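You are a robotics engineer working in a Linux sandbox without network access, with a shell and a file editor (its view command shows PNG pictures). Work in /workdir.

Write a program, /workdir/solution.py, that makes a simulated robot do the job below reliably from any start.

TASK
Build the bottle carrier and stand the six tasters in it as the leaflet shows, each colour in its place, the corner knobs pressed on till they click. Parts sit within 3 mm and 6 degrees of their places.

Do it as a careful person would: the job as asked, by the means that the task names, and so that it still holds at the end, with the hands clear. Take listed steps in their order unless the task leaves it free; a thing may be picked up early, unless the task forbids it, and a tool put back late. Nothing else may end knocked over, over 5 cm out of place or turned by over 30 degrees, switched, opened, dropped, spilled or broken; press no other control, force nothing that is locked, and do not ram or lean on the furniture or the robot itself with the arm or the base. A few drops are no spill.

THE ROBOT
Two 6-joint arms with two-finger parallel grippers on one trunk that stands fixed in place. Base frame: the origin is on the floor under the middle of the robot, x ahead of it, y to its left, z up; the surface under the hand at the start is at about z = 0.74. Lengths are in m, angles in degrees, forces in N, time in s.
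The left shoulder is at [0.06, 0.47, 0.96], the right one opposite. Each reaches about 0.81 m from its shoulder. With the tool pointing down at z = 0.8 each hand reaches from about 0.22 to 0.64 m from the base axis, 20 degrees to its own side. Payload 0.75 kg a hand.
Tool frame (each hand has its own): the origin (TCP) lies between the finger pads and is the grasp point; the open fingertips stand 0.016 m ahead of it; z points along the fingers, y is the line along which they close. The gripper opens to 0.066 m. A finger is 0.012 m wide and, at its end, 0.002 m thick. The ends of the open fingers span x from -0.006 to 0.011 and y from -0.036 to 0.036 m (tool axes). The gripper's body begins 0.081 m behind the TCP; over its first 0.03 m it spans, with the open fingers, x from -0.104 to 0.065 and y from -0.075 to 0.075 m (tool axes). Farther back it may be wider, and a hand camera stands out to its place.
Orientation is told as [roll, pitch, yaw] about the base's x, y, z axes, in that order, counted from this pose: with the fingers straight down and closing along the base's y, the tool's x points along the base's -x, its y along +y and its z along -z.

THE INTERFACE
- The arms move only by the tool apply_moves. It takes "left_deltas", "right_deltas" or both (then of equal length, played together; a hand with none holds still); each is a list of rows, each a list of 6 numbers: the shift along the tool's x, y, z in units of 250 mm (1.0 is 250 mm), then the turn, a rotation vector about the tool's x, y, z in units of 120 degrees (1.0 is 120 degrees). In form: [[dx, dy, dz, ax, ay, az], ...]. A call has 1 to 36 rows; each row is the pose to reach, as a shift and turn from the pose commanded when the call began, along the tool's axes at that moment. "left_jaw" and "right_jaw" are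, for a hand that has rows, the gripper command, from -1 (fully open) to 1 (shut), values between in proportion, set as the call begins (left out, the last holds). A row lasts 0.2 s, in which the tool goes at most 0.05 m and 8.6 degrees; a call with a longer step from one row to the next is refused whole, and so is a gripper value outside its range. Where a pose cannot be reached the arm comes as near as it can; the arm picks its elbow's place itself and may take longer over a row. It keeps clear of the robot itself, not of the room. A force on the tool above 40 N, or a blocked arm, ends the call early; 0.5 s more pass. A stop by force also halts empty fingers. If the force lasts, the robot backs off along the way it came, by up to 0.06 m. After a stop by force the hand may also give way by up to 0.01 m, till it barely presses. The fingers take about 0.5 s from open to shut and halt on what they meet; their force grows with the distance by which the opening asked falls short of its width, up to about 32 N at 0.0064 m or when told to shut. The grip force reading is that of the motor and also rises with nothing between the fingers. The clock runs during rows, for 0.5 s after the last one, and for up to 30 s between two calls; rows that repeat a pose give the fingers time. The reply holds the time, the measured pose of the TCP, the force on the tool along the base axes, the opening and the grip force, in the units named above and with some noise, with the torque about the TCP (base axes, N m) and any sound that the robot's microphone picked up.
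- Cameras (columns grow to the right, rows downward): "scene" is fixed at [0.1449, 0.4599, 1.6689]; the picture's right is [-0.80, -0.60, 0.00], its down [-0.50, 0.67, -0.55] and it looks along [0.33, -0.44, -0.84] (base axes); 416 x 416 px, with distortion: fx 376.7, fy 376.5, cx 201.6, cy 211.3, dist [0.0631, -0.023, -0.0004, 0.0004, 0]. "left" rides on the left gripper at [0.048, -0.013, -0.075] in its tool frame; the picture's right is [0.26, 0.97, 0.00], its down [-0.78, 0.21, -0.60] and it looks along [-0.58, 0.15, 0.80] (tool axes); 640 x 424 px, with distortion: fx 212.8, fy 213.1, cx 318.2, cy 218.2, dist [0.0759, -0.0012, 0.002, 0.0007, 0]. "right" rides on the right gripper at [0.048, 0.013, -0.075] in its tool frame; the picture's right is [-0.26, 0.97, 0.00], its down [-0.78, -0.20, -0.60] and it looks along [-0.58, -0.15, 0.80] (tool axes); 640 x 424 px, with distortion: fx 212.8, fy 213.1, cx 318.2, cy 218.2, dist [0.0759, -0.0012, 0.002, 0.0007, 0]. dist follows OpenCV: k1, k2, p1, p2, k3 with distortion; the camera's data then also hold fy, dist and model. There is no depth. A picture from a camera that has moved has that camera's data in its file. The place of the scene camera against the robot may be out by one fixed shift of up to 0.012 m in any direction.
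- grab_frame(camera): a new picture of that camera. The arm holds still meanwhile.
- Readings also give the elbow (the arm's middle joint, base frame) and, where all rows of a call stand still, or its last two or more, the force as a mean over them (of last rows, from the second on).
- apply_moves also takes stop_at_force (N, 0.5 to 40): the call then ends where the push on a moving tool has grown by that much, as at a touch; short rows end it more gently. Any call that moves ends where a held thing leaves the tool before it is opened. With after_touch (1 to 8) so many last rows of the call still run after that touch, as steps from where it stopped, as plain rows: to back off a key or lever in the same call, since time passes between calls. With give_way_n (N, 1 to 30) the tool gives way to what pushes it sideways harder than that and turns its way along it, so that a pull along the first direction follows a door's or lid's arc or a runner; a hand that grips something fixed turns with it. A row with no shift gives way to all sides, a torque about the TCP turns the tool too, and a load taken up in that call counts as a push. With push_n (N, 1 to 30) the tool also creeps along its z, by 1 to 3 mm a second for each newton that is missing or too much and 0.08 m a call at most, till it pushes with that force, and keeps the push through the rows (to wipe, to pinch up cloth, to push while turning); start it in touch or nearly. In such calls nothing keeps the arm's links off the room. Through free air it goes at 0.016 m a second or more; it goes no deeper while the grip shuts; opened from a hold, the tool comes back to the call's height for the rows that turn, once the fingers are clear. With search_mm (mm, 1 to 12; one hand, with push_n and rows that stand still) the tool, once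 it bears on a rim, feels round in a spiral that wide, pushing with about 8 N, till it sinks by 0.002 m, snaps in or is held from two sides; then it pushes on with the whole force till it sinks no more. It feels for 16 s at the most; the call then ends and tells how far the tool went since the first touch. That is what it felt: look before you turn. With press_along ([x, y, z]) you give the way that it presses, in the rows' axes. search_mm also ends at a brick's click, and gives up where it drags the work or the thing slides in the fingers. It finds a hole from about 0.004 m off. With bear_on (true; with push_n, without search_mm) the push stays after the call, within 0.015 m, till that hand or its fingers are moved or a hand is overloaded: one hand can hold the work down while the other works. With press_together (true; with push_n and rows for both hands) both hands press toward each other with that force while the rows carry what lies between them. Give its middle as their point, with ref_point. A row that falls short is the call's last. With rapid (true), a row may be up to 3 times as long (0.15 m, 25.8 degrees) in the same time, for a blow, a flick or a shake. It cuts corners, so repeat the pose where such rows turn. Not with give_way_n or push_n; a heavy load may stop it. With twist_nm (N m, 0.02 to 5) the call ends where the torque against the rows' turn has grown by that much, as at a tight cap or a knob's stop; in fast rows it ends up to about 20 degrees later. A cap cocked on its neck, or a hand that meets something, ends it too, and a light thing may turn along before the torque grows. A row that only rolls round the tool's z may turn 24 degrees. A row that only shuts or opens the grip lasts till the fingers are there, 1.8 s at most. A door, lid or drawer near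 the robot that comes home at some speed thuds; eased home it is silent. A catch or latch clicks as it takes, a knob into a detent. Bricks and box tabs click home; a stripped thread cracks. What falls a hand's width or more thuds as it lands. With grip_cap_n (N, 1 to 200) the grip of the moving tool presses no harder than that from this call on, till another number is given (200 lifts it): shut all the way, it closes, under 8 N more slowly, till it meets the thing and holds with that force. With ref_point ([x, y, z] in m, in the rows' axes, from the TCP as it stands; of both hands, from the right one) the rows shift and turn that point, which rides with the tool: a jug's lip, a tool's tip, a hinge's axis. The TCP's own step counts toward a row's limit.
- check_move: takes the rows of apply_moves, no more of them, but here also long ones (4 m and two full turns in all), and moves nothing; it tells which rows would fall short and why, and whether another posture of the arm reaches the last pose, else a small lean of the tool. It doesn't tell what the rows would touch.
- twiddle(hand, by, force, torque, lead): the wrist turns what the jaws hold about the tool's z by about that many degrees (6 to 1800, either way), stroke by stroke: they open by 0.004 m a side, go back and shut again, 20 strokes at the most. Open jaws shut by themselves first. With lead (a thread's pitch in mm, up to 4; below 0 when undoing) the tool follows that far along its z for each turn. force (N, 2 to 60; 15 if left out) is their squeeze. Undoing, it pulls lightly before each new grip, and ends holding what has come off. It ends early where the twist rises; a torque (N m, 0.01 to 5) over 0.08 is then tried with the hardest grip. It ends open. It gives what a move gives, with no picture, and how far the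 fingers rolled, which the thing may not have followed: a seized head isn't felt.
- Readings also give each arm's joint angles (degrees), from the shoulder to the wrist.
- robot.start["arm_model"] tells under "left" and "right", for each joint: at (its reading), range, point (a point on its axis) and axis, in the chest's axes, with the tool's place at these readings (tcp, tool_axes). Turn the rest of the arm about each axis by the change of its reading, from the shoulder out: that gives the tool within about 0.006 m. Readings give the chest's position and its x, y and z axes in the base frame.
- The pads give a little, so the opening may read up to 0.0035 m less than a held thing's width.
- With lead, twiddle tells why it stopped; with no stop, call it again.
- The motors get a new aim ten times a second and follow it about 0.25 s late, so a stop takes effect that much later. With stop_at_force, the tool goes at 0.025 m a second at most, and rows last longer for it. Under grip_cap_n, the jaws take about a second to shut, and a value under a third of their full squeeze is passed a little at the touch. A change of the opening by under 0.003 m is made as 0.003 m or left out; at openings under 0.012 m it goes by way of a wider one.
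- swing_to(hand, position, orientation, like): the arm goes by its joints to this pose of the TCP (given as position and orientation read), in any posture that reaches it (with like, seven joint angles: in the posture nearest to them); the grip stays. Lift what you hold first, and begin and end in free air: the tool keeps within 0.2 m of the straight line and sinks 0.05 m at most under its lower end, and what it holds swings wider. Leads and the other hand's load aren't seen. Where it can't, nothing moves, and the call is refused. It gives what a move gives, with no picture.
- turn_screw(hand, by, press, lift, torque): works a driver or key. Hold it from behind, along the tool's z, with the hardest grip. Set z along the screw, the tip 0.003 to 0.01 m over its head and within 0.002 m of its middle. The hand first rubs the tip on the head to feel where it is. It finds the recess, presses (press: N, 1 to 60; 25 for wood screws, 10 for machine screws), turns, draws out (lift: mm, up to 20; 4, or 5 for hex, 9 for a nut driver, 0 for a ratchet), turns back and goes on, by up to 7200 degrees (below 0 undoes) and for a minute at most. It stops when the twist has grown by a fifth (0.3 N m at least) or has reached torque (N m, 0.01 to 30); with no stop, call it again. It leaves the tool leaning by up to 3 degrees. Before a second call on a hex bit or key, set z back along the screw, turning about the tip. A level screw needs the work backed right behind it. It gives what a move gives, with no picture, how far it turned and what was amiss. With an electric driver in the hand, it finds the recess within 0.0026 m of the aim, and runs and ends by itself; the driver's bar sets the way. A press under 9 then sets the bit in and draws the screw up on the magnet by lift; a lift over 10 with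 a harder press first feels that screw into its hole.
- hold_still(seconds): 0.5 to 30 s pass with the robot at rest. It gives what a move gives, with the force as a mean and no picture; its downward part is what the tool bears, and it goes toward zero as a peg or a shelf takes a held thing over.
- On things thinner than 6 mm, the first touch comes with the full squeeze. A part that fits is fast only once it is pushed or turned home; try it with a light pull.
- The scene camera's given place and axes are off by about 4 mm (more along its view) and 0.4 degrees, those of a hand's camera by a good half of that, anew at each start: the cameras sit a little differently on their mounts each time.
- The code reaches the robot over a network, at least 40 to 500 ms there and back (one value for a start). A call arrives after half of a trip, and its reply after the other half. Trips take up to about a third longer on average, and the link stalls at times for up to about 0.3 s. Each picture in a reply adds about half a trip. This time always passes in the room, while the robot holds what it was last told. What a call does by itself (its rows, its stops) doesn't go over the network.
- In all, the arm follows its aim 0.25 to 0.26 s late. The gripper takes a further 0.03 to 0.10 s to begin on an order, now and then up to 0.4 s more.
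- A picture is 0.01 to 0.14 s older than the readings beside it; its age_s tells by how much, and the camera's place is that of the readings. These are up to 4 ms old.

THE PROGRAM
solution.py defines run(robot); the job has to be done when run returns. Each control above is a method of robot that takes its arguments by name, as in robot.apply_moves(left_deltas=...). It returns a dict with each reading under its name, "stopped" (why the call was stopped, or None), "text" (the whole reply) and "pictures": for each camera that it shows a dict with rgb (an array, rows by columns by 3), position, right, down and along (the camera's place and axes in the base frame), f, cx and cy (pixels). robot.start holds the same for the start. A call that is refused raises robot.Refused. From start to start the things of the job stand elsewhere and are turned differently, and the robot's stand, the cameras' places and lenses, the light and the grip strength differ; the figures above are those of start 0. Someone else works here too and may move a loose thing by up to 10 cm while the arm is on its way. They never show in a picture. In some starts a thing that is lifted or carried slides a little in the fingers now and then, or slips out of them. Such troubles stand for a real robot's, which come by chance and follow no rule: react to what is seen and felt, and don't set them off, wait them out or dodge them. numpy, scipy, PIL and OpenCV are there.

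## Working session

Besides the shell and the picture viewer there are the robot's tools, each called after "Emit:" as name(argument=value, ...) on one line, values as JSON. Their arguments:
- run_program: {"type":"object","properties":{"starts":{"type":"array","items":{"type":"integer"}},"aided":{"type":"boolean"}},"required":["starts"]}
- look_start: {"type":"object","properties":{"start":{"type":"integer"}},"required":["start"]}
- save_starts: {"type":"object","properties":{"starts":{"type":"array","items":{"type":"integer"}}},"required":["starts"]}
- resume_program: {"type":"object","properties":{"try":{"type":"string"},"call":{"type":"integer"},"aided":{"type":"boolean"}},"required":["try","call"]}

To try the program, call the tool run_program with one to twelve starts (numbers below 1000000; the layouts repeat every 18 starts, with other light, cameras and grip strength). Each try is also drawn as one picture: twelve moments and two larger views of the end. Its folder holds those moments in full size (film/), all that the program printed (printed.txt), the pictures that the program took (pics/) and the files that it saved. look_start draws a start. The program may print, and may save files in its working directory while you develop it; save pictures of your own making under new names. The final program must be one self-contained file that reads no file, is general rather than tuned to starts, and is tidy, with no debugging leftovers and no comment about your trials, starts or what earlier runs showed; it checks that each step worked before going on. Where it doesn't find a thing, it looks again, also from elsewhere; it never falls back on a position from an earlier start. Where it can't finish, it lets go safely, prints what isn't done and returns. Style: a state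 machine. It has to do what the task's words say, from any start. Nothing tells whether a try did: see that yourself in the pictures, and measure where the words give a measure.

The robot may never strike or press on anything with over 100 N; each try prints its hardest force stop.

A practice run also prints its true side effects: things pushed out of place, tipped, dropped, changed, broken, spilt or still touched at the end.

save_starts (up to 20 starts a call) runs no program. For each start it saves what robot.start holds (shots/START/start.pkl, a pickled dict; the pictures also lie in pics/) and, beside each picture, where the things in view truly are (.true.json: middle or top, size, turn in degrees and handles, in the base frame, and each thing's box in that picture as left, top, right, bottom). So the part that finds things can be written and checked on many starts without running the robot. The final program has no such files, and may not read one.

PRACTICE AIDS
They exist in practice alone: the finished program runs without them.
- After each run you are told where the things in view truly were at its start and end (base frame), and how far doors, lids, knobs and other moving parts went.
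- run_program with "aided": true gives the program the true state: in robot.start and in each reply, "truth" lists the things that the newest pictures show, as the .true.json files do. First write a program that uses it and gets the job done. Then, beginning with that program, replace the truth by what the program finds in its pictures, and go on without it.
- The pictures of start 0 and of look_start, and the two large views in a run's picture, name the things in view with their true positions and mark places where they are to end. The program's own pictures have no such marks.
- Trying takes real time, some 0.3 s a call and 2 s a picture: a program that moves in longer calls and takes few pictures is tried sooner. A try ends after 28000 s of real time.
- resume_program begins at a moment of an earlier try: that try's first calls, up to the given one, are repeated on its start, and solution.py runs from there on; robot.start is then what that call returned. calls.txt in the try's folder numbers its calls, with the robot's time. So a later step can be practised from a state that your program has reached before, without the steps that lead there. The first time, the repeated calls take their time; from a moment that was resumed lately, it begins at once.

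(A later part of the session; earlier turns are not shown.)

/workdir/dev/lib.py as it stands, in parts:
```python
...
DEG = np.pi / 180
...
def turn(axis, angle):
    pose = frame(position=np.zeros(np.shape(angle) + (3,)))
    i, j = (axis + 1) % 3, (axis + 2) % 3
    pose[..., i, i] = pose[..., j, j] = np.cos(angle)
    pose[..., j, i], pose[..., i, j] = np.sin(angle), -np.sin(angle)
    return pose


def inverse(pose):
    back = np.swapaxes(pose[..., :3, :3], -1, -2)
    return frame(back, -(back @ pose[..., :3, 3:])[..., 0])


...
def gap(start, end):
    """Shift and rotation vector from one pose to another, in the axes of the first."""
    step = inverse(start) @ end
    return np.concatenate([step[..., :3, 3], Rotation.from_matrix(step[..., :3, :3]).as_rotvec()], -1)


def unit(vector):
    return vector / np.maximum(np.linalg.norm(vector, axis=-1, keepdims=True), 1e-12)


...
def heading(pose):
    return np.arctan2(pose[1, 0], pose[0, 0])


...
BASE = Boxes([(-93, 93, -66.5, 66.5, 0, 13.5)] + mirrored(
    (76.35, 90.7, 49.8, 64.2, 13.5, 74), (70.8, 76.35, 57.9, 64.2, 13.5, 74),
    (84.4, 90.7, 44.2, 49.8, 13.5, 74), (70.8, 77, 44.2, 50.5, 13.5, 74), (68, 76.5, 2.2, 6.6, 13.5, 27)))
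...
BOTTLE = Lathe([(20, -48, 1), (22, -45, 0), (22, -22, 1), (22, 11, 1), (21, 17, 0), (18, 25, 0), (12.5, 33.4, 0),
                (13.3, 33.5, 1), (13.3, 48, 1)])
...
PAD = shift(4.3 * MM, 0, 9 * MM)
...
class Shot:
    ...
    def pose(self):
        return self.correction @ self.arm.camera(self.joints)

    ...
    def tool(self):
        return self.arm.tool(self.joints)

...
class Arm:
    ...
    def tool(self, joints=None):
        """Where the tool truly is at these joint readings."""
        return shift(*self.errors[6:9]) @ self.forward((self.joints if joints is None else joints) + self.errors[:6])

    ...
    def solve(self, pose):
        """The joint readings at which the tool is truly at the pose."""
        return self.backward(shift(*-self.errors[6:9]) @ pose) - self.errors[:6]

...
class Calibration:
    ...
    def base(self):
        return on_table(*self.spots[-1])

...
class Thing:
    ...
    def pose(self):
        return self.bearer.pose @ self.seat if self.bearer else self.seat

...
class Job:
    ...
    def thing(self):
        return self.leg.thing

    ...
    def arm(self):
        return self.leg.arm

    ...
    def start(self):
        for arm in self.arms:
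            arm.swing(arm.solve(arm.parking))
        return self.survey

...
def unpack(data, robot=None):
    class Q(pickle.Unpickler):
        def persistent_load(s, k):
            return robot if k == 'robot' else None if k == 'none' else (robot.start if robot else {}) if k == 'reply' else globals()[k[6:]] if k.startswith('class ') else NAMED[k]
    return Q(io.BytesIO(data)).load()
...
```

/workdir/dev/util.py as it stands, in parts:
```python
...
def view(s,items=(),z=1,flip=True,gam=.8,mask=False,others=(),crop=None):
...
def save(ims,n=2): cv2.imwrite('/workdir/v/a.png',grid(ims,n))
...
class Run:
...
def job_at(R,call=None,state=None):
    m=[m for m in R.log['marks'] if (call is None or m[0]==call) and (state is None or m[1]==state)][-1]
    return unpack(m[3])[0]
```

```bash
cd /workdir; cat dev/src/40_arm.py
```

```text
# ---------------------------------------------------------------- the arms

UPPER_ARM, FOREARM, HAND, BEND = np.hypot(0.3, 0.06), 0.3, 0.1997, np.arctan2(0.06, 0.3)
# The joints' ranges: those that plans keep to, and those that no move may leave.
PLANNED = np.array([[-120, -70, 27, -150, 14, -168], [120, 65, 160, 150, 120, 168]]) * DEG
POSSIBLE = np.array([[-170, -100, 14, -172, 4, -174], [170, 70, 172, 172, 125, 174]]) * DEG
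STIFFNESS = np.array([87, 258, 240, 45, 94, 17])
OPEN, REACH, OVERHEAD = 0.066, 0.598, TABLE + 0.135
# How far joint offsets, the shoulder's place and the camera's seat may be from what the readings assume.
ERROR_DOUBT = np.r_[np.array([0.7, 0.5, 0.5, 2.5, 2.5, 2.5]) * DEG, np.array([8, 3, 3]) * MM, spread(2.5, 0.25)]


class Arm:
    """One arm: its kinematics, the errors of its readings, and moves that allow for sag and friction."""

    def __init__(self, robot, side):
        self.robot, self.side = robot, side
        self.sign = 1 if side == "left" else -1
        self.shoulder = np.array([0.06, 0.47 * self.sign, 0.96])
        self.seat = shift(47.7 * MM, -12.6 * MM * self.sign, -75.1 * MM) \
            @ turn(Z, (90.04 - 14.82 * self.sign) * DEG) @ turn(X, -36.62 * DEG)
        self.parking = shift(0.24, self.shoulder[Y], 1.04) @ DOWN
        self.errors = np.zeros(15)
        self.sag_error, self.lag_error = np.zeros((2, 6))
        self.camera_offsets, self.highlights = [], [np.percentile(robot.start["pictures"][side]["rgb"], 90)]
        self.aim, self.load, self.clicked = None, [], False
        self.note(robot.start)

    # ---- kinematics

    def forward(self, joints):
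        waist, shoulder, elbow, twist, pitch, roll = np.moveaxis(joints, -1, 0)
        return (shift(*self.shoulder) @ turn(Z, waist) @ turn(Y, shoulder + BEND) @ shift(z=UPPER_ARM)
                @ turn(Y, elbow - BEND) @ shift(z=FOREARM) @ turn(Z, twist) @ turn(Y, pitch) @ turn(Z, roll)
                @ shift(z=HAND))

    def backward(self, pose):
        x, y, z = np.moveaxis(pose[..., :3, 3] - HAND * pose[..., :3, 2] - self.shoulder, -1, 0)
        bend = np.arccos(np.clip((x * x + y * y + z * z - UPPER_ARM ** 2 - FOREARM ** 2)
                                 / (2 * UPPER_ARM * FOREARM), -1, 1))
        waist = np.arctan2(y, x)
        lean = np.arctan2(np.hypot(x, y), z) - np.arctan2(FOREARM * np.sin(bend), UPPER_ARM + FOREARM * np.cos(bend))
        rest = inverse(turn(Z, waist) @ turn(Y, lean + bend)) @ pose
        return np.stack([waist, lean - BEND, bend + BEND, np.arctan2(rest[..., 1, 2], rest[..., 0, 2]),
                         np.arccos(np.clip(rest[..., 2, 2], -1, 1)), np.arctan2(rest[..., 2, 1], -rest[..., 2, 0])], -1)

    def tool(self, joints=None):
        """Where the tool truly is at these joint readings."""
        return shift(*self.errors[6:9]) @ self.forward((self.joints if joints is None else joints) + self.errors[:6])

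    @property
    def mount(self):
        return self.seat @ motion(self.errors[9:])

    def camera(self, joints):
        return self.tool(joints) @ self.mount

    def solve(self, pose):
        """The joint readings at which the tool is truly at the pose."""
        return self.backward(shift(*-self.errors[6:9]) @ pose) - self.errors[:6]

    def leeway(self, pose, limits=PLANNED):
        """How far the joints stay from their limits at the pose; below 0 it is out of reach."""
        joints = self.solve(pose)
        return np.minimum(joints - limits[0], limits[1] - joints).min(-1)

    def stretch(self, pose):
        """The way from the shoulder to the wrist at the pose."""
        return pose[..., :3, 3] - HAND * pose[..., :3, 2] - self.shoulder - self.errors[6:9]

    def raised(self, pose, heights):
        """The pose lifted by the heights, and drawn in where the arm is too short for that."""
        poses = shift(z=heights) @ pose
        way = self.stretch(poses)
        most = np.maximum(REACH, np.linalg.norm(self.stretch(pose), axis=-1)) ** 2 - way[..., Z] ** 2
        keep = np.minimum(np.sqrt(np.maximum(most, 0)) / np.hypot(way[..., X], way[..., Y]), 1)
        return shift((keep - 1) * way[..., X], (keep - 1) * way[..., Y]) @ poses

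    def viewpoint(self, point, away, yaw, lean=0, sway=0):
        """A tool pose above everything that points at the point; no farther away or more aslant than it has to be."""
        outward = np.arctan2(*(point - self.shoulder)[1::-1])
        roll = np.clip((yaw - outward + np.pi) % (2 * np.pi) - np.pi, -150 * DEG, 150 * DEG)
        leans, aways = (grid.ravel() for grid in np.meshgrid(np.linspace(lean, 60 * DEG, 25), away + np.arange(12) / 100))
        poses = (shift(*point) @ turn(Z, outward) @ turn(Y, -leans) @ turn(X, sway) @ turn(Z, roll) @ DOWN
                 @ shift(z=-aways))
        able = (self.leeway(poses) > 3 * DEG) & (carry(poses, self.points)[..., Z].min(-1) > OVERHEAD - 0.01)
        return poses[able.argmax()] if able.any() else None

    def sag(self, joints):
        """How far the joints hang beyond their aim, and how far friction lets them trail it."""
        reach = UPPER_ARM * np.sin(joints[1] + BEND) + FOREARM * np.sin(joints[1] + joints[2])
        lever = (turn(Y, joints[1] + joints[2]) @ turn(Z, joints[3]) @ turn(Y, joints[4]))[0, 2]
        return (np.array([0, 2.3 * reach, 0.4, 0, 0.37 * lever, 0]) * DEG + self.sag_error,
                np.array([0.24, 1.5 * reach, 0.33, 0.1, 0.1, 0.27]) * DEG + self.lag_error)

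    # ---- readings and pictures

    def listen(self, reply):
        sounds = [line for line in reply.get("text", "").splitlines() if line.startswith("heard")]
        self.clicked |= any("snap" in sound or "click" in sound for sound in sounds)
        return reply

    def note(self, reply):
        self.reply = self.listen(reply)
        turned = Rotation.from_euler("xyz", reply[self.side + "_orientation"], degrees=True).as_matrix()
        self.read = frame(turned, reply[self.side + "_position"]) @ DOWN
        self.joints = self.backward(self.read)
        self.opening = reply[self.side + "_gripper_width"]

    @property
    def gain(self):
        """By how much this camera's pictures are brightened."""
        return float(np.clip(205 / np.median(self.highlights), 1, 4))

    def picture(self):
        picture = self.listen(self.robot.grab_frame(camera=self.side))["pictures"][self.side]
        self.highlights.append(np.percentile(picture["rgb"], 90))
        axes = Rotation.from_matrix(np.transpose([picture["right"], picture["down"], picture["along"]]))
        read = frame(axes.as_matrix(), picture["position"]) @ inverse(self.seat)
        self.camera_offsets.append(self.read[:3, 3] - read[:3, 3])
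        return Shot(self, picture, self.backward(shift(*np.median(self.camera_offsets, axis=0)) @ read))

    # ---- moves

    def swing(self, joints):
        """Goes to the joints in one sweep, which also tells the motors' aim again."""
        self.aim = joints - self.sag(joints)[0]
        pose = self.forward(self.aim)
        angles = Rotation.from_matrix((pose @ DOWN)[:3, :3]).as_euler("xyz", degrees=True)
        posture = np.insert(joints / DEG * [-self.sign, 1, 1, -self.sign, 1, -self.sign], 2, 0)
        self.note(self.robot.swing_to(hand=self.side, position=pose[:3, 3].tolist(),
                                      orientation=angles.tolist(), like=posture.tolist()))

    def send(self, aims, slack=spread(35, 9)):
        """Gives the motors these aims, one row or more for each; slack is how far the tool may stay from them."""
        path = np.array([self.aim, *aims])
        while True:
            steps = gap(self.forward(path[:-1]), self.forward(path[1:])) / spread(48, 8.3)
            long = np.flatnonzero(np.linalg.norm(steps.reshape(-1, 2, 3), axis=2).max(1) > 1)
            if not len(long):
                break
            path = np.insert(path, long + 1, (path[long] + path[long + 1]) / 2, axis=0)
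        for first in range(1, len(path), 36):
            part = path[first:first + 36]
            rows = gap(self.forward(self.aim), self.forward(part)) / spread(250, 120)
            self.note(self.robot.apply_moves(**{self.side + "_deltas": rows.tolist()}))
            self.aim = part[-1]
            short = np.abs(gap(self.forward(self.aim + self.sag(self.aim)[0]), self.read) / slack).max() > 1
            if self.reply["stopped"] or short:
                self.aim = self.joints
                raise Trouble(f"the {self.side} arm didn't get there: {self.reply['stopped'] or 'it fell short'}")

    def follow(self, path, learn=True):
        """Goes through the joint readings of the path, then centres the aims in the friction band."""
        aims, last, way = [], self.joints, np.zeros(6)
        for joints in path:
            moving = np.abs(joints - last) > 0.02 * DEG
            way, last = np.where(moving, np.sign(joints - last), way), np.where(moving, joints, last)
            sag, lag = self.sag(joints)
            aims.append(np.where(way, joints - sag + way * lag, self.aim))
        self.send(aims + 2 * aims[-1:] + [aims[-1] - way * lag])
        if learn:
            miss = np.clip(self.joints - path[-1], -0.5 * DEG, 0.5 * DEG)
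            self.sag_error += 0.15 * miss * np.abs(way)
            self.lag_error -= 0.07 * miss * way

    def line(self, goal, pace=0.02, learn=True):
        """Moves the tool straight to the goal, by pace in each row."""
        start = self.tool()
        step = gap(start, goal)
        count = int(max(np.linalg.norm(step[:3]), np.linalg.norm(step[3:]) * 0.2) / pace) + 1
        poses = start @ motion(np.outer(np.arange(1, count + 1) / count, step))
        if self.leeway(poses, POSSIBLE).min() < 0:
            raise Trouble(f"the {self.side} arm can't reach along the line")
        self.follow(self.solve(poses), learn)

    def settle(self, goal, tolerance):
        """Moves straight to the goal, and again while the pads are farther from it than the tolerance."""
        for _ in range(4):
            self.line(goal, pace=0.012)
            miss = distance(self.tool() @ PAD, goal @ PAD)
            if miss > 9 * MM:
                raise Trouble(f"something is in the {self.side} hand's way")
            if miss < tolerance:
                return

    @property
    def points(self):
        """Points all over the hand and what it holds, in the tool frame."""
        return np.vstack([hand_points(OPEN), *self.load])

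    def way_up(self, pose, pace=0.025):
        """Joint readings that take the hand from the pose to above everything."""
        height = max(OVERHEAD - carry(pose, self.points)[:, Z].min(), 0)
        return self.solve(self.raised(pose, np.linspace(0, height, int(height / pace) + 2)))

    def way_to(self, goal):
        """Joint readings that take the hand up, over everything and down to the goal."""
        up, down = self.way_up(self.tool()), self.way_up(goal)[::-1]
        count = int(np.abs((down[0] - up[-1]) * [2, 2, 1.6, 1, 1, 0.9]).max() / (6 * DEG)) + 3
        across = up[-1] + np.outer(0.5 - 0.5 * np.cos(np.linspace(0, np.pi, count)), down[0] - up[-1])[1:-1]
        for _ in range(3):
            lowest = carry(self.tool(across), self.points)[..., Z].min(-1)
            across[:, 1] -= np.maximum(OVERHEAD - lowest, 0) / 0.5
        return np.vstack([up[1:], across, down])

    def travel(self, goal):
        self.follow(self.way_to(goal))

    def jaws(self, opening):
        """Opens the fingers to a width or, with 0, grips; returns the opening reached."""
        command = {self.side + "_deltas": [[0] * 6] * 3, self.side + "_jaw": float(1 - 2 * min(opening / OPEN, 1))}
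        self.note(self.robot.apply_moves(**command))
        return self.opening

    def touch_down(self):
        """Lowers the hand till it, or what it holds, touches something."""
        depth = carry(self.tool(), self.points)[:, Z].min() - TABLE + 5 * MM
        start = self.forward(self.aim)
        rows = gap(start, shift(z=-np.linspace(0, depth, 21)[1:]) @ start) / spread(250, 120)
        self.note(self.robot.apply_moves(stop_at_force=8, **{self.side + "_deltas": rows.tolist()}))
        self.aim = self.joints

    def crossing(self, entry, point):
        """How the joints' errors show at a point of the tool, once the shoulder has dipped it to the entry's height.

        Returns the joints at the entry pose, how the point rises with each, and its six errors for each.
        """
        target = self.solve(entry)
        slopes = gap(self.tool(target) @ point, self.tool(target + 1e-4 * np.eye(6)) @ point) / 1e-4
        rise = slopes[:, :3] @ (entry @ point)[Z, :3]
        return target, rise, slopes - np.outer(rise / rise[1], slopes[1])

    def poised(self, entry, point, tolerance):
        target, _, slopes = self.crossing(entry, point)
        return np.linalg.norm((self.joints - target) @ slopes / tolerance) < 1

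    def take_aim(self, entry, point, tolerance, lift):
        """Poises the tool over the entry pose, so that a dip of the shoulder alone takes the point through it.

        Only the waist turns smoothly; the other joints move in small jumps, so they are drawn back and set anew
        till they happen to stop well. tolerance is the error allowed in each of the point's six axes.
        """
        target, rise, slopes = self.crossing(entry, point)
        slopes, joint_axes = slopes / tolerance, np.eye(6)
        above = target + joint_axes[1] * lift / rise[1]
        if np.abs(self.joints - above).max() > 0.6 * DEG:
            self.follow([above + joint_axes[1] * 4 * MM / rise[1], above], learn=False)
        for count in range(12):
            miss = (self.joints - target) @ slopes
            if np.linalg.norm(miss) < 1 + count / 24:
                return
            cures = []
            for joint in (0, 2, 3, 4, 5):
                free = sorted({0, joint})
                step = np.linalg.lstsq(slopes[free].T, -miss, rcond=None)[0] @ joint_axes[free]
                cures.append((np.linalg.norm(miss + step @ slopes) + 0.45 * (joint > 0), joint, step))
            _, joint, step = min(cures, key=lambda cure: cure[0])
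            back = joint_axes[joint] * np.sign(rise[joint]) * CHANCE.uniform(0.7, 1.3) * DEG * (joint > 0)
            self.follow([self.joints + step + back, self.joints + step], learn=False)

    def dip(self, depth, point):
        """Lowers a point of the tool by the shoulder alone."""
        rise = self.crossing(self.tool(), point)[1][1]
        self.follow(self.joints - np.outer(np.linspace(0, depth, 6)[1:] / rise, np.eye(6)[1]), learn=False)

    def press(self, joints, force, point):
        """Has a point of the tool, which bears on something at these joints, push with a force given in the base frame."""
        places = (self.tool(joints + 1e-4 * np.vstack([np.zeros(6), np.eye(6)])) @ point)[:, :3, 3]
        torques = (places[1:] - places[0]) @ force / 1e-4
        sag, lag = self.sag(joints)
        aim = joints - sag + torques / STIFFNESS + np.clip(torques / STIFFNESS, -lag, lag)
        self.send([*np.linspace(self.aim, aim, 5)[1:], aim], slack=np.inf)
```

```bash
cd /workdir/dev; cat > t_tmp.py <<'E'
from util import *
R=Run(39,39,final=False)
J=job_at(R,64,'pick'); J2=job_at(R,73,'recover')
print('plan',J.thing.pose[:3,3],J.thing.pose[:3,2],'tool',(J.leg.start@J.leg.grip.hold)[:3].round(3),J.leg.grip.width)
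print('fit',J2.thing.pose[:3,3],J2.thing.pose[:3,2]); print('tool at stop',J2.left.tool()[:3].round(3))
hold=inverse(J.thing.pose)@J.leg.start@J.leg.grip.hold
print('miss',gap(J2.thing.pose@hold,J2.left.tool())*U, 'world',(J2.left.tool()@PAD-J2.thing.pose@hold@PAD)[:3,3]*1e3)
for k in (29,30,31):
    T=R.log['truth'][k]; T=T['things'] if isinstance(T,dict) else T
    print(k,[(t['name'][:7],t['centre'],t['tilt'],t['yaw']) for t in T if 'lime' in t['name'] or 'base' in t['name']])
print(J2.left.joints/DEG, J2.left.solve(J2.thing.pose@hold)/DEG)
save([view(R[k],[(BOTTLE,J2.thing.pose),(BASE,J2.scene.base.pose)]) for k in (29,30)]+[view(R[k],[(BOTTLE,job_at(R,932,'recover').leg.thing.pose)]) for k in (295,296)])
E
OMP_NUM_THREADS=1 python t_tmp.py; sed -n 64,74p ../runs/039_start39/calls.txt
```

```text
plan [0.56 0.04 0.76] [-0.01  1.    0.01] tool [[-0.01  1.    0.01  0.56]
 [ 0.83  0.01 -0.55  0.08]
 [-0.55  0.   -0.83  0.77]] 0.026600000000000002
fit [0.56 0.03 0.76] [-0.01  1.    0.02]
tool at stop [[-0.01  1.    0.02  0.56]
 [ 0.84  0.02 -0.55  0.08]
 [-0.55  0.01 -0.84  0.78]]
miss [-4.66  4.25 -7.21 -0.75 -0.36  0.06] world [ 4.38 -0.    8.59]
29 [('carrier', [0.478, 0.111, 0.782], 0, 82.0), ('lime ta', [0.417, -0.075, 0.798], 0, -34.0), ('lime ta', [0.557, 0.03, 0.762], 90, -180.0)]
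30 [('carrier', [0.478, 0.111, 0.782], 0, 82.0), ('lime ta', [0.417, -0.075, 0.798], 0, -34.0), ('lime ta', [0.557, 0.03, 0.762], 90, -180.0)]
31 [('carrier', [0.478, 0.111, 0.782], 0, 82.0), ('lime ta', [0.417, -0.075, 0.798], 0, -34.0), ('lime ta', [0.557, 0.03, 0.762], 90, -180.0)]
[-29.35  61.12  49.11 -35.69  56.    75.83] [-29.52  61.71  49.5  -35.84  55.9   76.17]
64 189.3 s grab_frame
65 227.3 s apply_moves
66 228.2 s apply_moves
67 229.8 s apply_moves
68 237.7 s apply_moves
69 238.6 s apply_moves
70 238.8 s grab_frame
71 240.9 s apply_moves
72 241.1 s grab_frame
73 243.3 s apply_moves
74 245.7 s apply_moves
```

View /workdir/v/a.png

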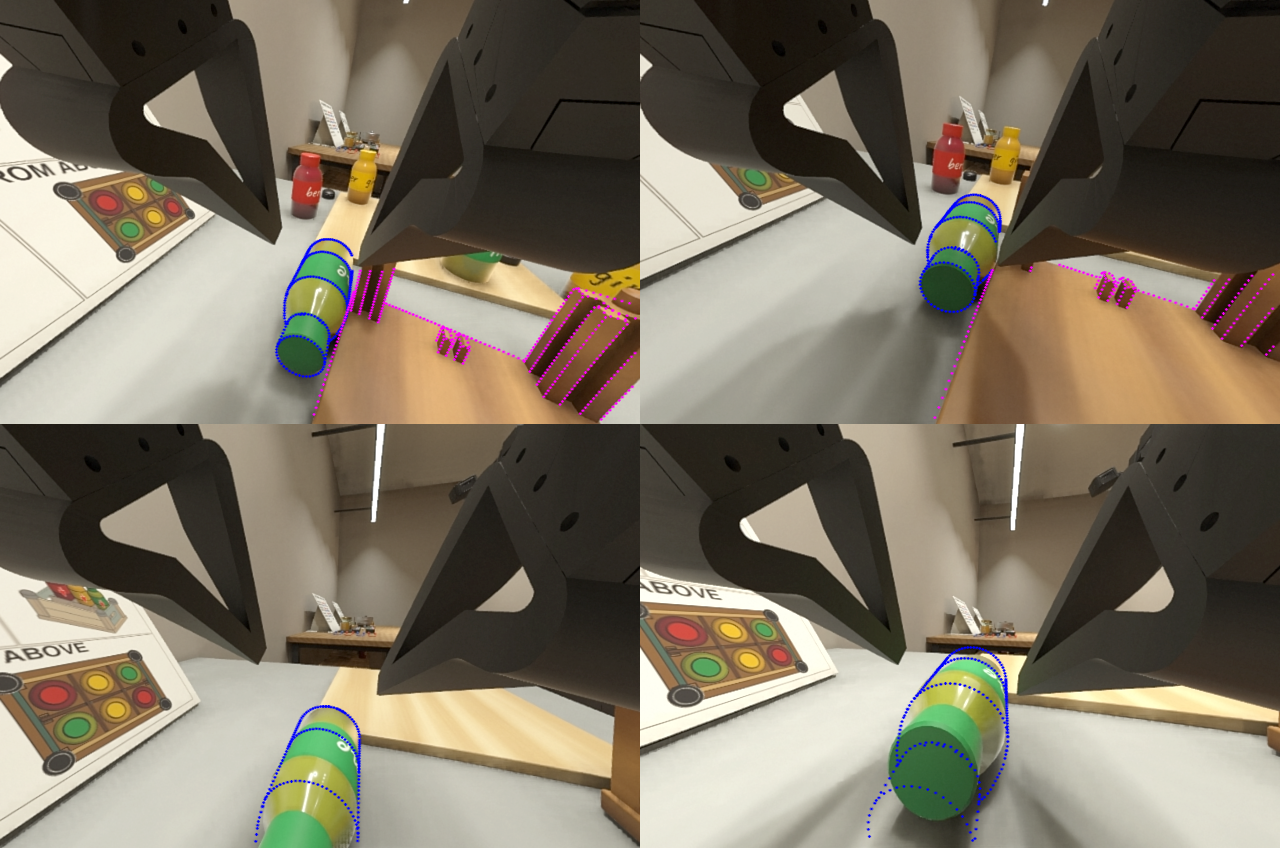

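```bash
cd /workdir/dev; cat > judge.py <<'E'
# usage: judge.py N... : end-state errors from the aided truth in log.pkl
import sys,glob,pickle,numpy as np
from collections import namedtuple
P=([('end board',x,0,30,90) for x in(-80.7,80.7)]+[('side slat',0,y,z,0) for z in(15,45) for y in(54.2,-54.2)]+[('long divider',0,0,22,0)]
 +[('short divider',x,0,22,90) for x in(-26.25,26.25)]+[('corner knob',x,y,69,0) for x in(-83.5,83.5) for y in(57,-57)]
 +[(c+' taster bottle',s*x,s*26.25,48,None) for s in(1,-1) for x,c in((-52.5,'berry'),(0,'ginger'),(52.5,'lime'))])
def judge(T):
    b=[t for t in T if 'base' in t['name']][0]; a=np.radians(b['yaw']); R=np.array([[np.cos(a),np.sin(a)],[-np.sin(a),np.cos(a)]]); out=[]
    for t in T:
        if t is b: continue
        c=[p for p in P if p[0]==t['name']]
        if not c: continue
        r=np.r_[R@(np.array(t['centre'][:2])-b['centre'][:2]),t['centre'][2]-.7538]*1e3
        p=min(c,key=lambda p:np.linalg.norm(r-p[1:4])); d=r-p[1:4]
        y=0 if p[4] is None or 'knob' in p[0] else (t['yaw']-b['yaw']-p[4]+90)%180-90
        out.append((t['name'],d,y,t.get('tilt',0)))
    return out
if __name__=='__main__':
    A={}
    for n in sys.argv[1:]:
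        for d in sorted(glob.glob(f'/workdir/runs/{int(n):03d}_*')):
            try: L=pickle.load(open(d+'/log.pkl','rb'))
            except Exception: continue
            T=L['truth'][-1]; T=T['things'] if isinstance(T,dict) else T
            if not any('base' in t['name'] for t in T): continue
            o=judge(T); bad=[(n_[:8],e.round(1).tolist(),y,t) for n_,e,y,t in o if np.linalg.norm(e)>2.6 or abs(y)>4 or t>3]
            print(d[-11:],len(o),bad[:4])
            if len(bad)<3:
                for n_,e,y,t in o: A.setdefault(n_.split()[-1] if 'bottle' in n_ else n_,[]).append(np.r_[np.abs(e),np.linalg.norm(e),abs(y),t])
    for k,v in A.items(): v=np.array(v); print(k,len(v),'mean',v.mean(0).round(1),'max',v.max(0).round(1))
E
python judge.py 33 36 38 39
```

```text
033_start18 15 []
033_start21 15 [('berry ta', [-122.4, -340.7, -13.8], 0, 0), ('ginger t', [0.9, -1.9, 39.2], 0, 1), ('lime tas', [2.7, 0.1, 0.2], 0, 0), ('lime tas', [72.6, -231.5, -13.8], 0, 0)]
033_start27 15 [('berry ta', [2.5, 0.7, 0.2], 0, 0), ('ginger t', [2.0, 2.7, 0.2], 0, 0)]
033_start28 15 [('lime tas', [2.3, 3.2, 0.2], 0, 0)]
036_start22 15 []
036_start23 15 [('side sla', [4.9, 1.4, 120.2], -1.0, 18), ('side sla', [1.4, -0.3, 132.2], 0.0, 18), ('side sla', [-4.1, -2.7, 149.2], 0.0, 18), ('side sla', [-9.7, -3.7, 173.2], 0.0, 13)]
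036_start25 15 [('side sla', [9.7, 38.3, 167.2], -57.0, 13), ('side sla', [23.3, 131.5, -3.8], 82.0, 0), ('side sla', [59.0, 126.3, -3.8], 82.0, 0), ('long div', [94.6, 175.4, -3.8], 82.0, 0)]
036_start26 15 [('berry ta', [2.8, 2.2, 0.2], 0, 0)]
036_start29 15 [('berry ta', [1.3, 3.1, 0.2], 0, 0)]
038_start30 15 [('side sla', [-205.4, -126.1, -3.8], 47.0, 0), ('side sla', [-231.9, -101.6, -3.8], 47.0, 0), ('side sla', [-258.3, -77.1, -3.8], 47.0, 0), ('side sla', [-284.7, -52.6, -3.8], 47.0, 0)]
038_start31 15 [('lime tas', [0.7, 2.5, 0.2], 0, 0)]
038_start37 15 []
038_start38 15 [('berry ta', [2.3, 2.3, 0.2], 0, 0), ('lime tas', [3.1, 0.8, 0.2], 0, 0)]
038_start42 15 [('lime tas', [-2.4, 1.9, 0.2], 0, 0)]
039_start32 15 [('lime tas', [-2.0, -1.7, 0.2], 0, 0)]
039_start33 15 []
039_start34 15 [('lime tas', [-2.8, 0.3, 0.2], 0, 0), ('ginger t', [-3.1, -0.9, 0.2], 0, 0), ('berry ta', [-3.9, -0.5, 0.2], 0, 0)]
039_start35 15 []
039_start39 15 [('ginger t', [-1.6, -2.2, 0.2], 0, 0)]
side slat 56 mean [0.5 0.3 0.2 0.7 0.  0. ] max [1.5 1.1 0.2 1.6 0.  0. ]
long divider 14 mean [1.  0.4 0.2 1.1 0.  0. ] max [2.  1.  0.2 2.2 0.  0. ]
short divider 28 mean [0.8 0.4 0.2 1.  0.6 0.2] max [1.9 1.5 0.2 2.  4.  1. ]
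end board 28 mean [0.5 0.4 0.2 0.7 0.  0. ] max [1.3 1.4 0.2 1.5 0.  0. ]
bottle 84 mean [1.1 1.  0.2 1.6 0.  0. ] max [3.1 3.2 0.2 4.  0.  0. ]
```

```bash
cd /workdir/dev; python - <<'E'
import json,glob
j=json.load(open(glob.glob('/workdir/shots/0/pics/*scene.true.json')[0])); print(j.keys()); print({k:v for k,v in j.items() if k!='things'}); print(set(k for t in j['things'] for k in t))
E
cat > t_bot.py <<'E'
from util import *
from judge import judge
for n,st in ((39,34),(38,38),(39,32),(36,26)):
    R=Run(n,st); M=R.log['marks']; TT=[T['things'] if isinstance(T,dict) else T for T in R.log['truth']]
    print(n,st)
    for i,m in enumerate(M):
        if m[1]=='check':
            J=unpack(m[3])[0]
            if J.thing.shape is not BOTTLE: continue
            k=m[2]; B=J.scene.base.pose; pl=J.leg.place
            def err(k):
                T=TT[min(k,len(TT)-1)]; b=[t for t in T if 'base' in t['name']]
                if not b: return None
                b=b[0]; a=np.radians(b['yaw']); a+=np.pi*(np.cos(a-heading(B))<0)
                c=[(turn(Z,-a)[:3,:3]@(np.array(t['centre'])-b['centre']))[:2]*1e3-[pl.x,pl.y] for t in T if 'bottle' in t['name']]
                j=int(np.argmin([np.linalg.norm(x) for x in c])); return c[j].round(1),[t for t in T if 'bottle' in t['name']][j]['tilt']
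            Jo=unpack(R.log['obs'][k-1]); e=gap(Jo.seat,Jo.arm.tool()@Jo.in_hand); w=Jo.arm.tool()@Jo.in_hand; est=(inverse(B)@w)
            print(' ',J.arm.side[0],pl.x,pl.y,'est',(est[:2,3]*1e3-[pl.x,pl.y]).round(1),'ax',(est[:2,2]/DEG).round(1),'held',*err(k-1),'| after',*err(k+1),'| end',*err(999),'y in base',(inverse(B)@Jo.arm.tool())[:2,1].round(1), 'g',J.leg.grip.width)
E
OMP_NUM_THREADS=1 python t_bot.py
```

```text
dict_keys(['time_s', 'things'])
{'time_s': 0.0}
{'yaw', 'centre', 'box', 'tilt', 'foot_top_z', 'name', 'size'}
39 34
  r 52.5 26.25 est [-0.2 -0.3] ax [-0.1  0.2] held [0.3 0.5] 0 | after [-0.6  0.1] 0 | end [-0.6  0.1] 0 y in base [-0.9 -0.4] g 0.026600000000000002
  r 0 26.25 est [0.5 0.5] ax [-0.3 -0. ] held [0.8 1.1] 2 | after [3.1 0.9] 0 | end [3.1 0.9] 0 y in base [-0.4 -0.9] g 0.026600000000000002
  r -52.5 26.25 est [-0.6  1.4] ax [-0.2 -0.3] held [3.6 1.4] 2 | after [4.9 0.9] 0 | end [3.9 0.5] 0 y in base [-0.4 -0.9] g 0.026600000000000002
  r 52.5 -26.25 est [-1.3  0.5] ax [-0.1 -0.5] held [-1.5  1.5] 1 | after [-1.5  1.5] 0 | end [0.7 1.4] 0 y in base [-0.9 -0.4] g 0.026600000000000002
  r 0 -26.25 est [-1.1  1.1] ax [-0.3 -0.2] held [-2.   1.7] 2 | after [-0.7  1.2] 0 | end [-0.7  1.2] 0 y in base [-0.6 -0.8] g 0.026600000000000002
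  r -52.5 -26.25 est [0.4 1.5] ax [-0.5 -0.1] held [2.5 0.6] 0 | after [ 2.8 -0.3] 0 | end [ 2.8 -0.3] 0 y in base [-0.6 -0.8] g 0.026600000000000002
38 38
  r -52.5 26.25 est [-2.2 -2.9] ax [0.4 1. ] held [-0.3 -1.5] 2 | after [-0.3 -2.5] 0 | end [-2.3 -2.3] 0 y in base [-0.7  0.7] g 0.026600000000000002
  r 0 26.25 est [1.7 0.8] ax [0.1 0.1] held [0.4 0.8] 2 | after [-0.6 -0.2] 0 | end [-1.7 -1.1] 0 y in base [-0.4  0.9] g 0.026600000000000002
  r 52.5 26.25 est [0.9 1. ] ax [0.3 0.4] held [-1.1  0.1] 1 | after [-2.   0.1] 0 | end [-3.1 -0.8] 0 y in base [-0.7  0.7] g 0.026600000000000002
  r -52.5 -26.25 est [ 0.1 -0.4] ax [0.2 0.1] held [ 1.1 -0.1] 1 | after [ 0.1 -0. ] 0 | end [-1. -1.] 0 y in base [0.1 1. ] g 0.026600000000000002
  r 0 -26.25 est [2.1 1.1] ax [0.6 0.4] held [0.7 1.2] 1 | after [0.6 0.2] 0 | end [-0.4  0.2] 0 y in base [ 0.4 -0.9] g 0.026600000000000002
  r 52.5 -26.25 est [1.1 0.5] ax [0.7 1.4] held [ 1.2 -0.6] 1 | after [ 2.2 -0.6] 0 | end [ 2.2 -0.6] 0 y in base [ 0.9 -0.3] g 0.026600000000000002
39 32
  r 52.5 26.25 est [-1.6 -0.1] ax [0.3 0.1] held [-1.3  1. ] 0 | after [-1.3  1. ] 0 | end [-1.3  1. ] 0 y in base [-0.9 -0.5] g 0.026600000000000002
  r 0 26.25 est [-1.7  0.4] ax [0.3 0.2] held [-1.1 -0.3] 0 | after [-1.1 -0.3] 0 | end [-1.1 -0.3] 0 y in base [0.5 0.9] g 0.026600000000000002
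  l -52.5 26.25 est [0.1 1.1] ax [-0.3  0. ] held [0.2 2.4] 0 | after [0.2 2.4] 0 | end [0.2 2.4] 0 y in base [-0.9 -0.5] g 0.026600000000000002
  r 0 -26.25 est [-1.3 -0.2] ax [-0.9 -0.8] held [-0.3  0.7] 0 | after [0.6 1.2] 0 | end [0.6 1.2] 0 y in base [-0.5  0.9] g 0.026600000000000002
  r 52.5 -26.25 est [-0.1  0.8] ax [0.1 0.4] held [-0.4  2. ] 0 | after [-0.4  2. ] 0 | end [-0.4  2. ] 0 y in base [-0.9 -0.5] g 0.026600000000000002
  l -52.5 -26.25 est [0.9 1.4] ax [-0.5  0.4] held [1.5 2.6] 1 | after [2.  1.7] 0 | end [2.  1.7] 0 y in base [-0.9 -0.5] g 0.026600000000000002
36 26
  r -52.5 26.25 est [ 0.4 -0.4] ax [-0.7  0.2] held [2.9 3.2] 1 | after [2.8 2.2] 0 | end [2.8 2.2] 0 y in base [-0.8  0.6] g 0.026600000000000002
  r 0 26.25 est [1.5 0.5] ax [-0.5  0. ] held [2.4 0.6] 2 | after [ 2.3 -0.3] 0 | end [ 2.3 -0.3] 0 y in base [-0.7  0.8] g 0.026600000000000002
  r 52.5 26.25 est [1.1 1.7] ax [-0.6  0.1] held [2.1 1.1] 1 | after [2.1 1.1] 0 | end [2.1 1.1] 0 y in base [-0.6  0.8] g 0.026600000000000002
  r 52.5 -26.25 est [ 0.6 -0.7] ax [-0.5  0.2] held [ 2.3 -1.6] 1 | after [ 1.3 -1.5] 0 | end [ 1.3 -1.5] 0 y in base [-0.2  1. ] g 0.026600000000000002
  r -52.5 -26.25 est [-0.6  0.2] ax [-0.5  0.1] held [0.1 0.7] 0 | after [0.1 0.7] 0 | end [0.1 0.7] 0 y in base [0.1 1. ] g 0.026600000000000002
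  r 0 -26.25 est [ 0.5 -0.4] ax [-0.7  0.8] held [ 2.6 -1.1] 1 | after [ 1.6 -1. ] 0 | end [ 1.6 -1. ] 0 y in base [0.1 1. ] g 0.026600000000000002
```

```bash
cd /workdir/dev; cat > t_bot2.py <<'E'
from util import *
for n,st in ((39,34),(36,26)):
    R=Run(n,st); M=R.log['marks']; TT=[T['things'] if isinstance(T,dict) else T for T in R.log['truth']]
    print(n,st); last=None
    for k,p in sorted(R.log['obs'].items()):
        J=unpack(p)
        if J.thing.shape is not BOTTLE: continue
        pl=J.leg.place; B=J.scene.base.pose; T=TT[k]
        b=[t for t in T if 'base' in t['name']][0]; a=np.radians(b['yaw']); a+=np.pi*(np.cos(a-heading(B))<0)
        bs=[t for t in T if 'bottle' in t['name']]
        c=[(turn(Z,-a)[:3,:3]@(np.array(t['centre'])-b['centre']+[0,0,.042]))*1e3 for t in bs]
        est=inverse(B)@J.arm.tool()@J.in_hand; j=int(np.argmin([np.linalg.norm(x-est[:3,3]*1e3) for x in c]))
        tl=inverse(B)@J.arm.tool(); ty=unit(tl[:2,1]); tx=np.array([ty[1],-ty[0]]); tx*=np.sign(tx@tl[:2,0])
        d=c[j]-est[:3,3]*1e3
        sd=[round((t['yaw']-b['yaw'])%180-90) for t in T if 'short' in t['name']]
        if pl!=last: print(' ',pl.name,'tool tilt',round(np.degrees(np.arccos(-tl[2,2]))),J.arm.side); last=pl
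        print('    z',round(est[2,3]*1e3-61.7),'true-est x,y,z',np.r_[d[:2]@tx,d[:2]@ty,d[2]].round(1),'tilt',bs[j]['tilt'],'est ax',round(np.degrees(np.arccos(est[2,2])),1),'sd',sd)
E
OMP_NUM_THREADS=1 python t_bot2.py
```

```text
39 34
  green bottle tool tilt 0 right
    z 78 true-est x,y,z [-1.  -0.8  1.3] tilt 1 est ax 0.5 sd [0, 0]
    z 72 true-est x,y,z [-0.2 -0.4  1.8] tilt 1 est ax 1.3 sd [0, 0]
    z 54 true-est x,y,z [-0.8 -0.5  0.5] tilt 2 est ax 1.9 sd [0, 0]
    z 37 true-est x,y,z [-1.3 -0.1  0.3] tilt 1 est ax 0.5 sd [0, 0]
    z 0 true-est x,y,z [-0.6 -0.8  0.2] tilt 0 est ax 0.2 sd [0, 0]
  yellow bottle tool tilt 7 right
    z 82 true-est x,y,z [-0.7 -0.3 -1.5] tilt 1 est ax 0.8 sd [0, 0]
    z 74 true-est x,y,z [-0.8 -0.4 -1. ] tilt 0 est ax 0.9 sd [0, 0]
    z 52 true-est x,y,z [-1.2 -0.8 -0.6] tilt 2 est ax 1.3 sd [0, 0]
    z 39 true-est x,y,z [-0.9 -0.6 -0.7] tilt 2 est ax 0.8 sd [0, 0]
    z 2 true-est x,y,z [ 0.1 -0.7 -0.7] tilt 2 est ax 0.3 sd [0, -1]
  red bottle tool tilt 23 right
    z 78 true-est x,y,z [ 0.5 -0.4 -0.4] tilt 1 est ax 1.2 sd [0, -1]
    z 68 true-est x,y,z [ 1.5 -1.6  0.1] tilt 0 est ax 0.5 sd [0, -1]
    z 53 true-est x,y,z [ 0.8 -0.9  0. ] tilt 1 est ax 1.1 sd [0, -1]
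    z 35 true-est x,y,z [ 2.6 -1.4  1.6] tilt 1 est ax 1.1 sd [0, -1]
    z 0 true-est x,y,z [ 3.8 -1.7  1.1] tilt 2 est ax 0.4 sd [-6, -1]
  red bottle tool tilt 1 right
    z 80 true-est x,y,z [-0.3 -1.4 -1.5] tilt 2 est ax 2.7 sd [-6, -1]
    z 67 true-est x,y,z [-0.2 -0.7 -0.3] tilt 0 est ax 0.2 sd [-6, -1]
    z 53 true-est x,y,z [-0.5 -0.5 -0.9] tilt 1 est ax 1.4 sd [-6, -1]
    z 35 true-est x,y,z [-0.7 -0.6 -0.9] tilt 1 est ax 1.1 sd [-6, -1]
    z 2 true-est x,y,z [-1.1 -0.2 -2.1] tilt 1 est ax 0.6 sd [-6, -1]
  yellow bottle tool tilt 7 right
    z 74 true-est x,y,z [-0.8 -0.1 -1.4] tilt 2 est ax 1.4 sd [-6, -1]
    z 71 true-est x,y,z [-1.   0.2  0. ] tilt 1 est ax 1.1 sd [-6, -1]
    z 53 true-est x,y,z [-1.2 -0.3 -1.2] tilt 2 est ax 0.7 sd [-6, -1]
    z 35 true-est x,y,z [-1.4 -0.3 -0.8] tilt 2 est ax 1.0 sd [-6, 0]
    z 2 true-est x,y,z [-1.1  0.1 -1.7] tilt 2 est ax 0.3 sd [-6, 2]
  green bottle tool tilt 23 right
    z 80 true-est x,y,z [ 0.5 -0.9  0.1] tilt 4 est ax 5.1 sd [-6, 2]
    z 69 true-est x,y,z [ 0.3 -0.4  0.6] tilt 1 est ax 0.7 sd [-6, 2]
    z 51 true-est x,y,z [ 2.  -1.4  1.7] tilt 1 est ax 1.7 sd [-6, 2]
    z 35 true-est x,y,z [ 2.7 -1.   2.8] tilt 0 est ax 0.8 sd [-2, 2]
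    z -2 true-est x,y,z [ 2.1 -0.6  1.9] tilt 0 est ax 0.5 sd [-1, 2]
36 26
  red bottle tool tilt 8 right
    z 74 true-est x,y,z [-1.6 -0.5 -0.1] tilt 2 est ax 1.5 sd [0, 0]
    z 69 true-est x,y,z [-1.7  0.4 -1.1] tilt 0 est ax 1.2 sd [0, 0]
    z 51 true-est x,y,z [-1.8  0.3 -0.2] tilt 2 est ax 0.9 sd [0, 0]
    z 36 true-est x,y,z [-1.3 -0.5 -1.4] tilt 2 est ax 0.7 sd [0, 0]
    z 2 true-est x,y,z [-4.3 -0.  -0.6] tilt 1 est ax 0.7 sd [0, 0]
  yellow bottle tool tilt 16 right
    z 76 true-est x,y,z [-1.4 -1.  -1. ] tilt 1 est ax 0.6 sd [0, 0]
    z 73 true-est x,y,z [-2.1 -1.4 -0.8] tilt 0 est ax 1.3 sd [0, 0]
    z 47 true-est x,y,z [-1.9 -0.2 -0.2] tilt 3 est ax 1.5 sd [0, 0]
    z 33 true-est x,y,z [-1.3 -0.9 -0.2] tilt 2 est ax 0.7 sd [0, 0]
    z 1 true-est x,y,z [-0.7 -0.4 -0.7] tilt 2 est ax 0.5 sd [0, 0]
  green bottle tool tilt 23 right
    z 75 true-est x,y,z [-0.4 -0.2  0.2] tilt 0 est ax 0.2 sd [0, 0]
    z 74 true-est x,y,z [-0.1 -0.8  0.7] tilt 1 est ax 1.1 sd [0, 0]
    z 47 true-est x,y,z [ 0.7 -1.  -0.3] tilt 1 est ax 1.4 sd [0, 0]
    z 34 true-est x,y,z [-0.  -0.9 -0.3] tilt 1 est ax 0.8 sd [0, 0]
    z 1 true-est x,y,z [-0.4 -1.1 -0.3] tilt 1 est ax 0.6 sd [0, 0]
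  red bottle tool tilt 16 right
    z 78 true-est x,y,z [-0.6 -2.1  0.6] tilt 1 est ax 1.4 sd [0, 0]
    z 68 true-est x,y,z [-1.4 -1.1  0.6] tilt 1 est ax 0.9 sd [0, 0]
    z 51 true-est x,y,z [-1.6 -0.4 -0.2] tilt 2 est ax 0.6 sd [0, 0]
    z 35 true-est x,y,z [-0.4 -1.3 -2. ] tilt 1 est ax 0.6 sd [0, 0]
    z 2 true-est x,y,z [-1.5 -1.2 -0.9] tilt 1 est ax 0.5 sd [0, 0]
  green bottle tool tilt 1 right
    z 77 true-est x,y,z [-1.1  0.1  1.2] tilt 1 est ax 0.3 sd [0, 0]
    z 70 true-est x,y,z [-0.3  0.7  0.1] tilt 1 est ax 1.2 sd [0, 0]
    z 54 true-est x,y,z [ 0.   0.6 -0.3] tilt 1 est ax 1.7 sd [0, 0]
    z 39 true-est x,y,z [-0.3  0.7  0.3] tilt 1 est ax 0.5 sd [0, 0]
    z 0 true-est x,y,z [-0.6  0.6  0.3] tilt 0 est ax 0.5 sd [0, 0]
  yellow bottle tool tilt 8 right
    z 79 true-est x,y,z [-2.1 -0.4 -0.8] tilt 1 est ax 0.6 sd [0, 0]
    z 69 true-est x,y,z [-2.  -0.1 -0.3] tilt 0 est ax 0.9 sd [0, 0]
    z 47 true-est x,y,z [-2.3 -0.2 -1.6] tilt 2 est ax 1.9 sd [0, 0]
    z 34 true-est x,y,z [-1.7  0.1 -0.7] tilt 1 est ax 0.6 sd [0, 0]
    z 2 true-est x,y,z [-2.2 -0.5 -1.4] tilt 1 est ax 1.0 sd [0, 0]
```

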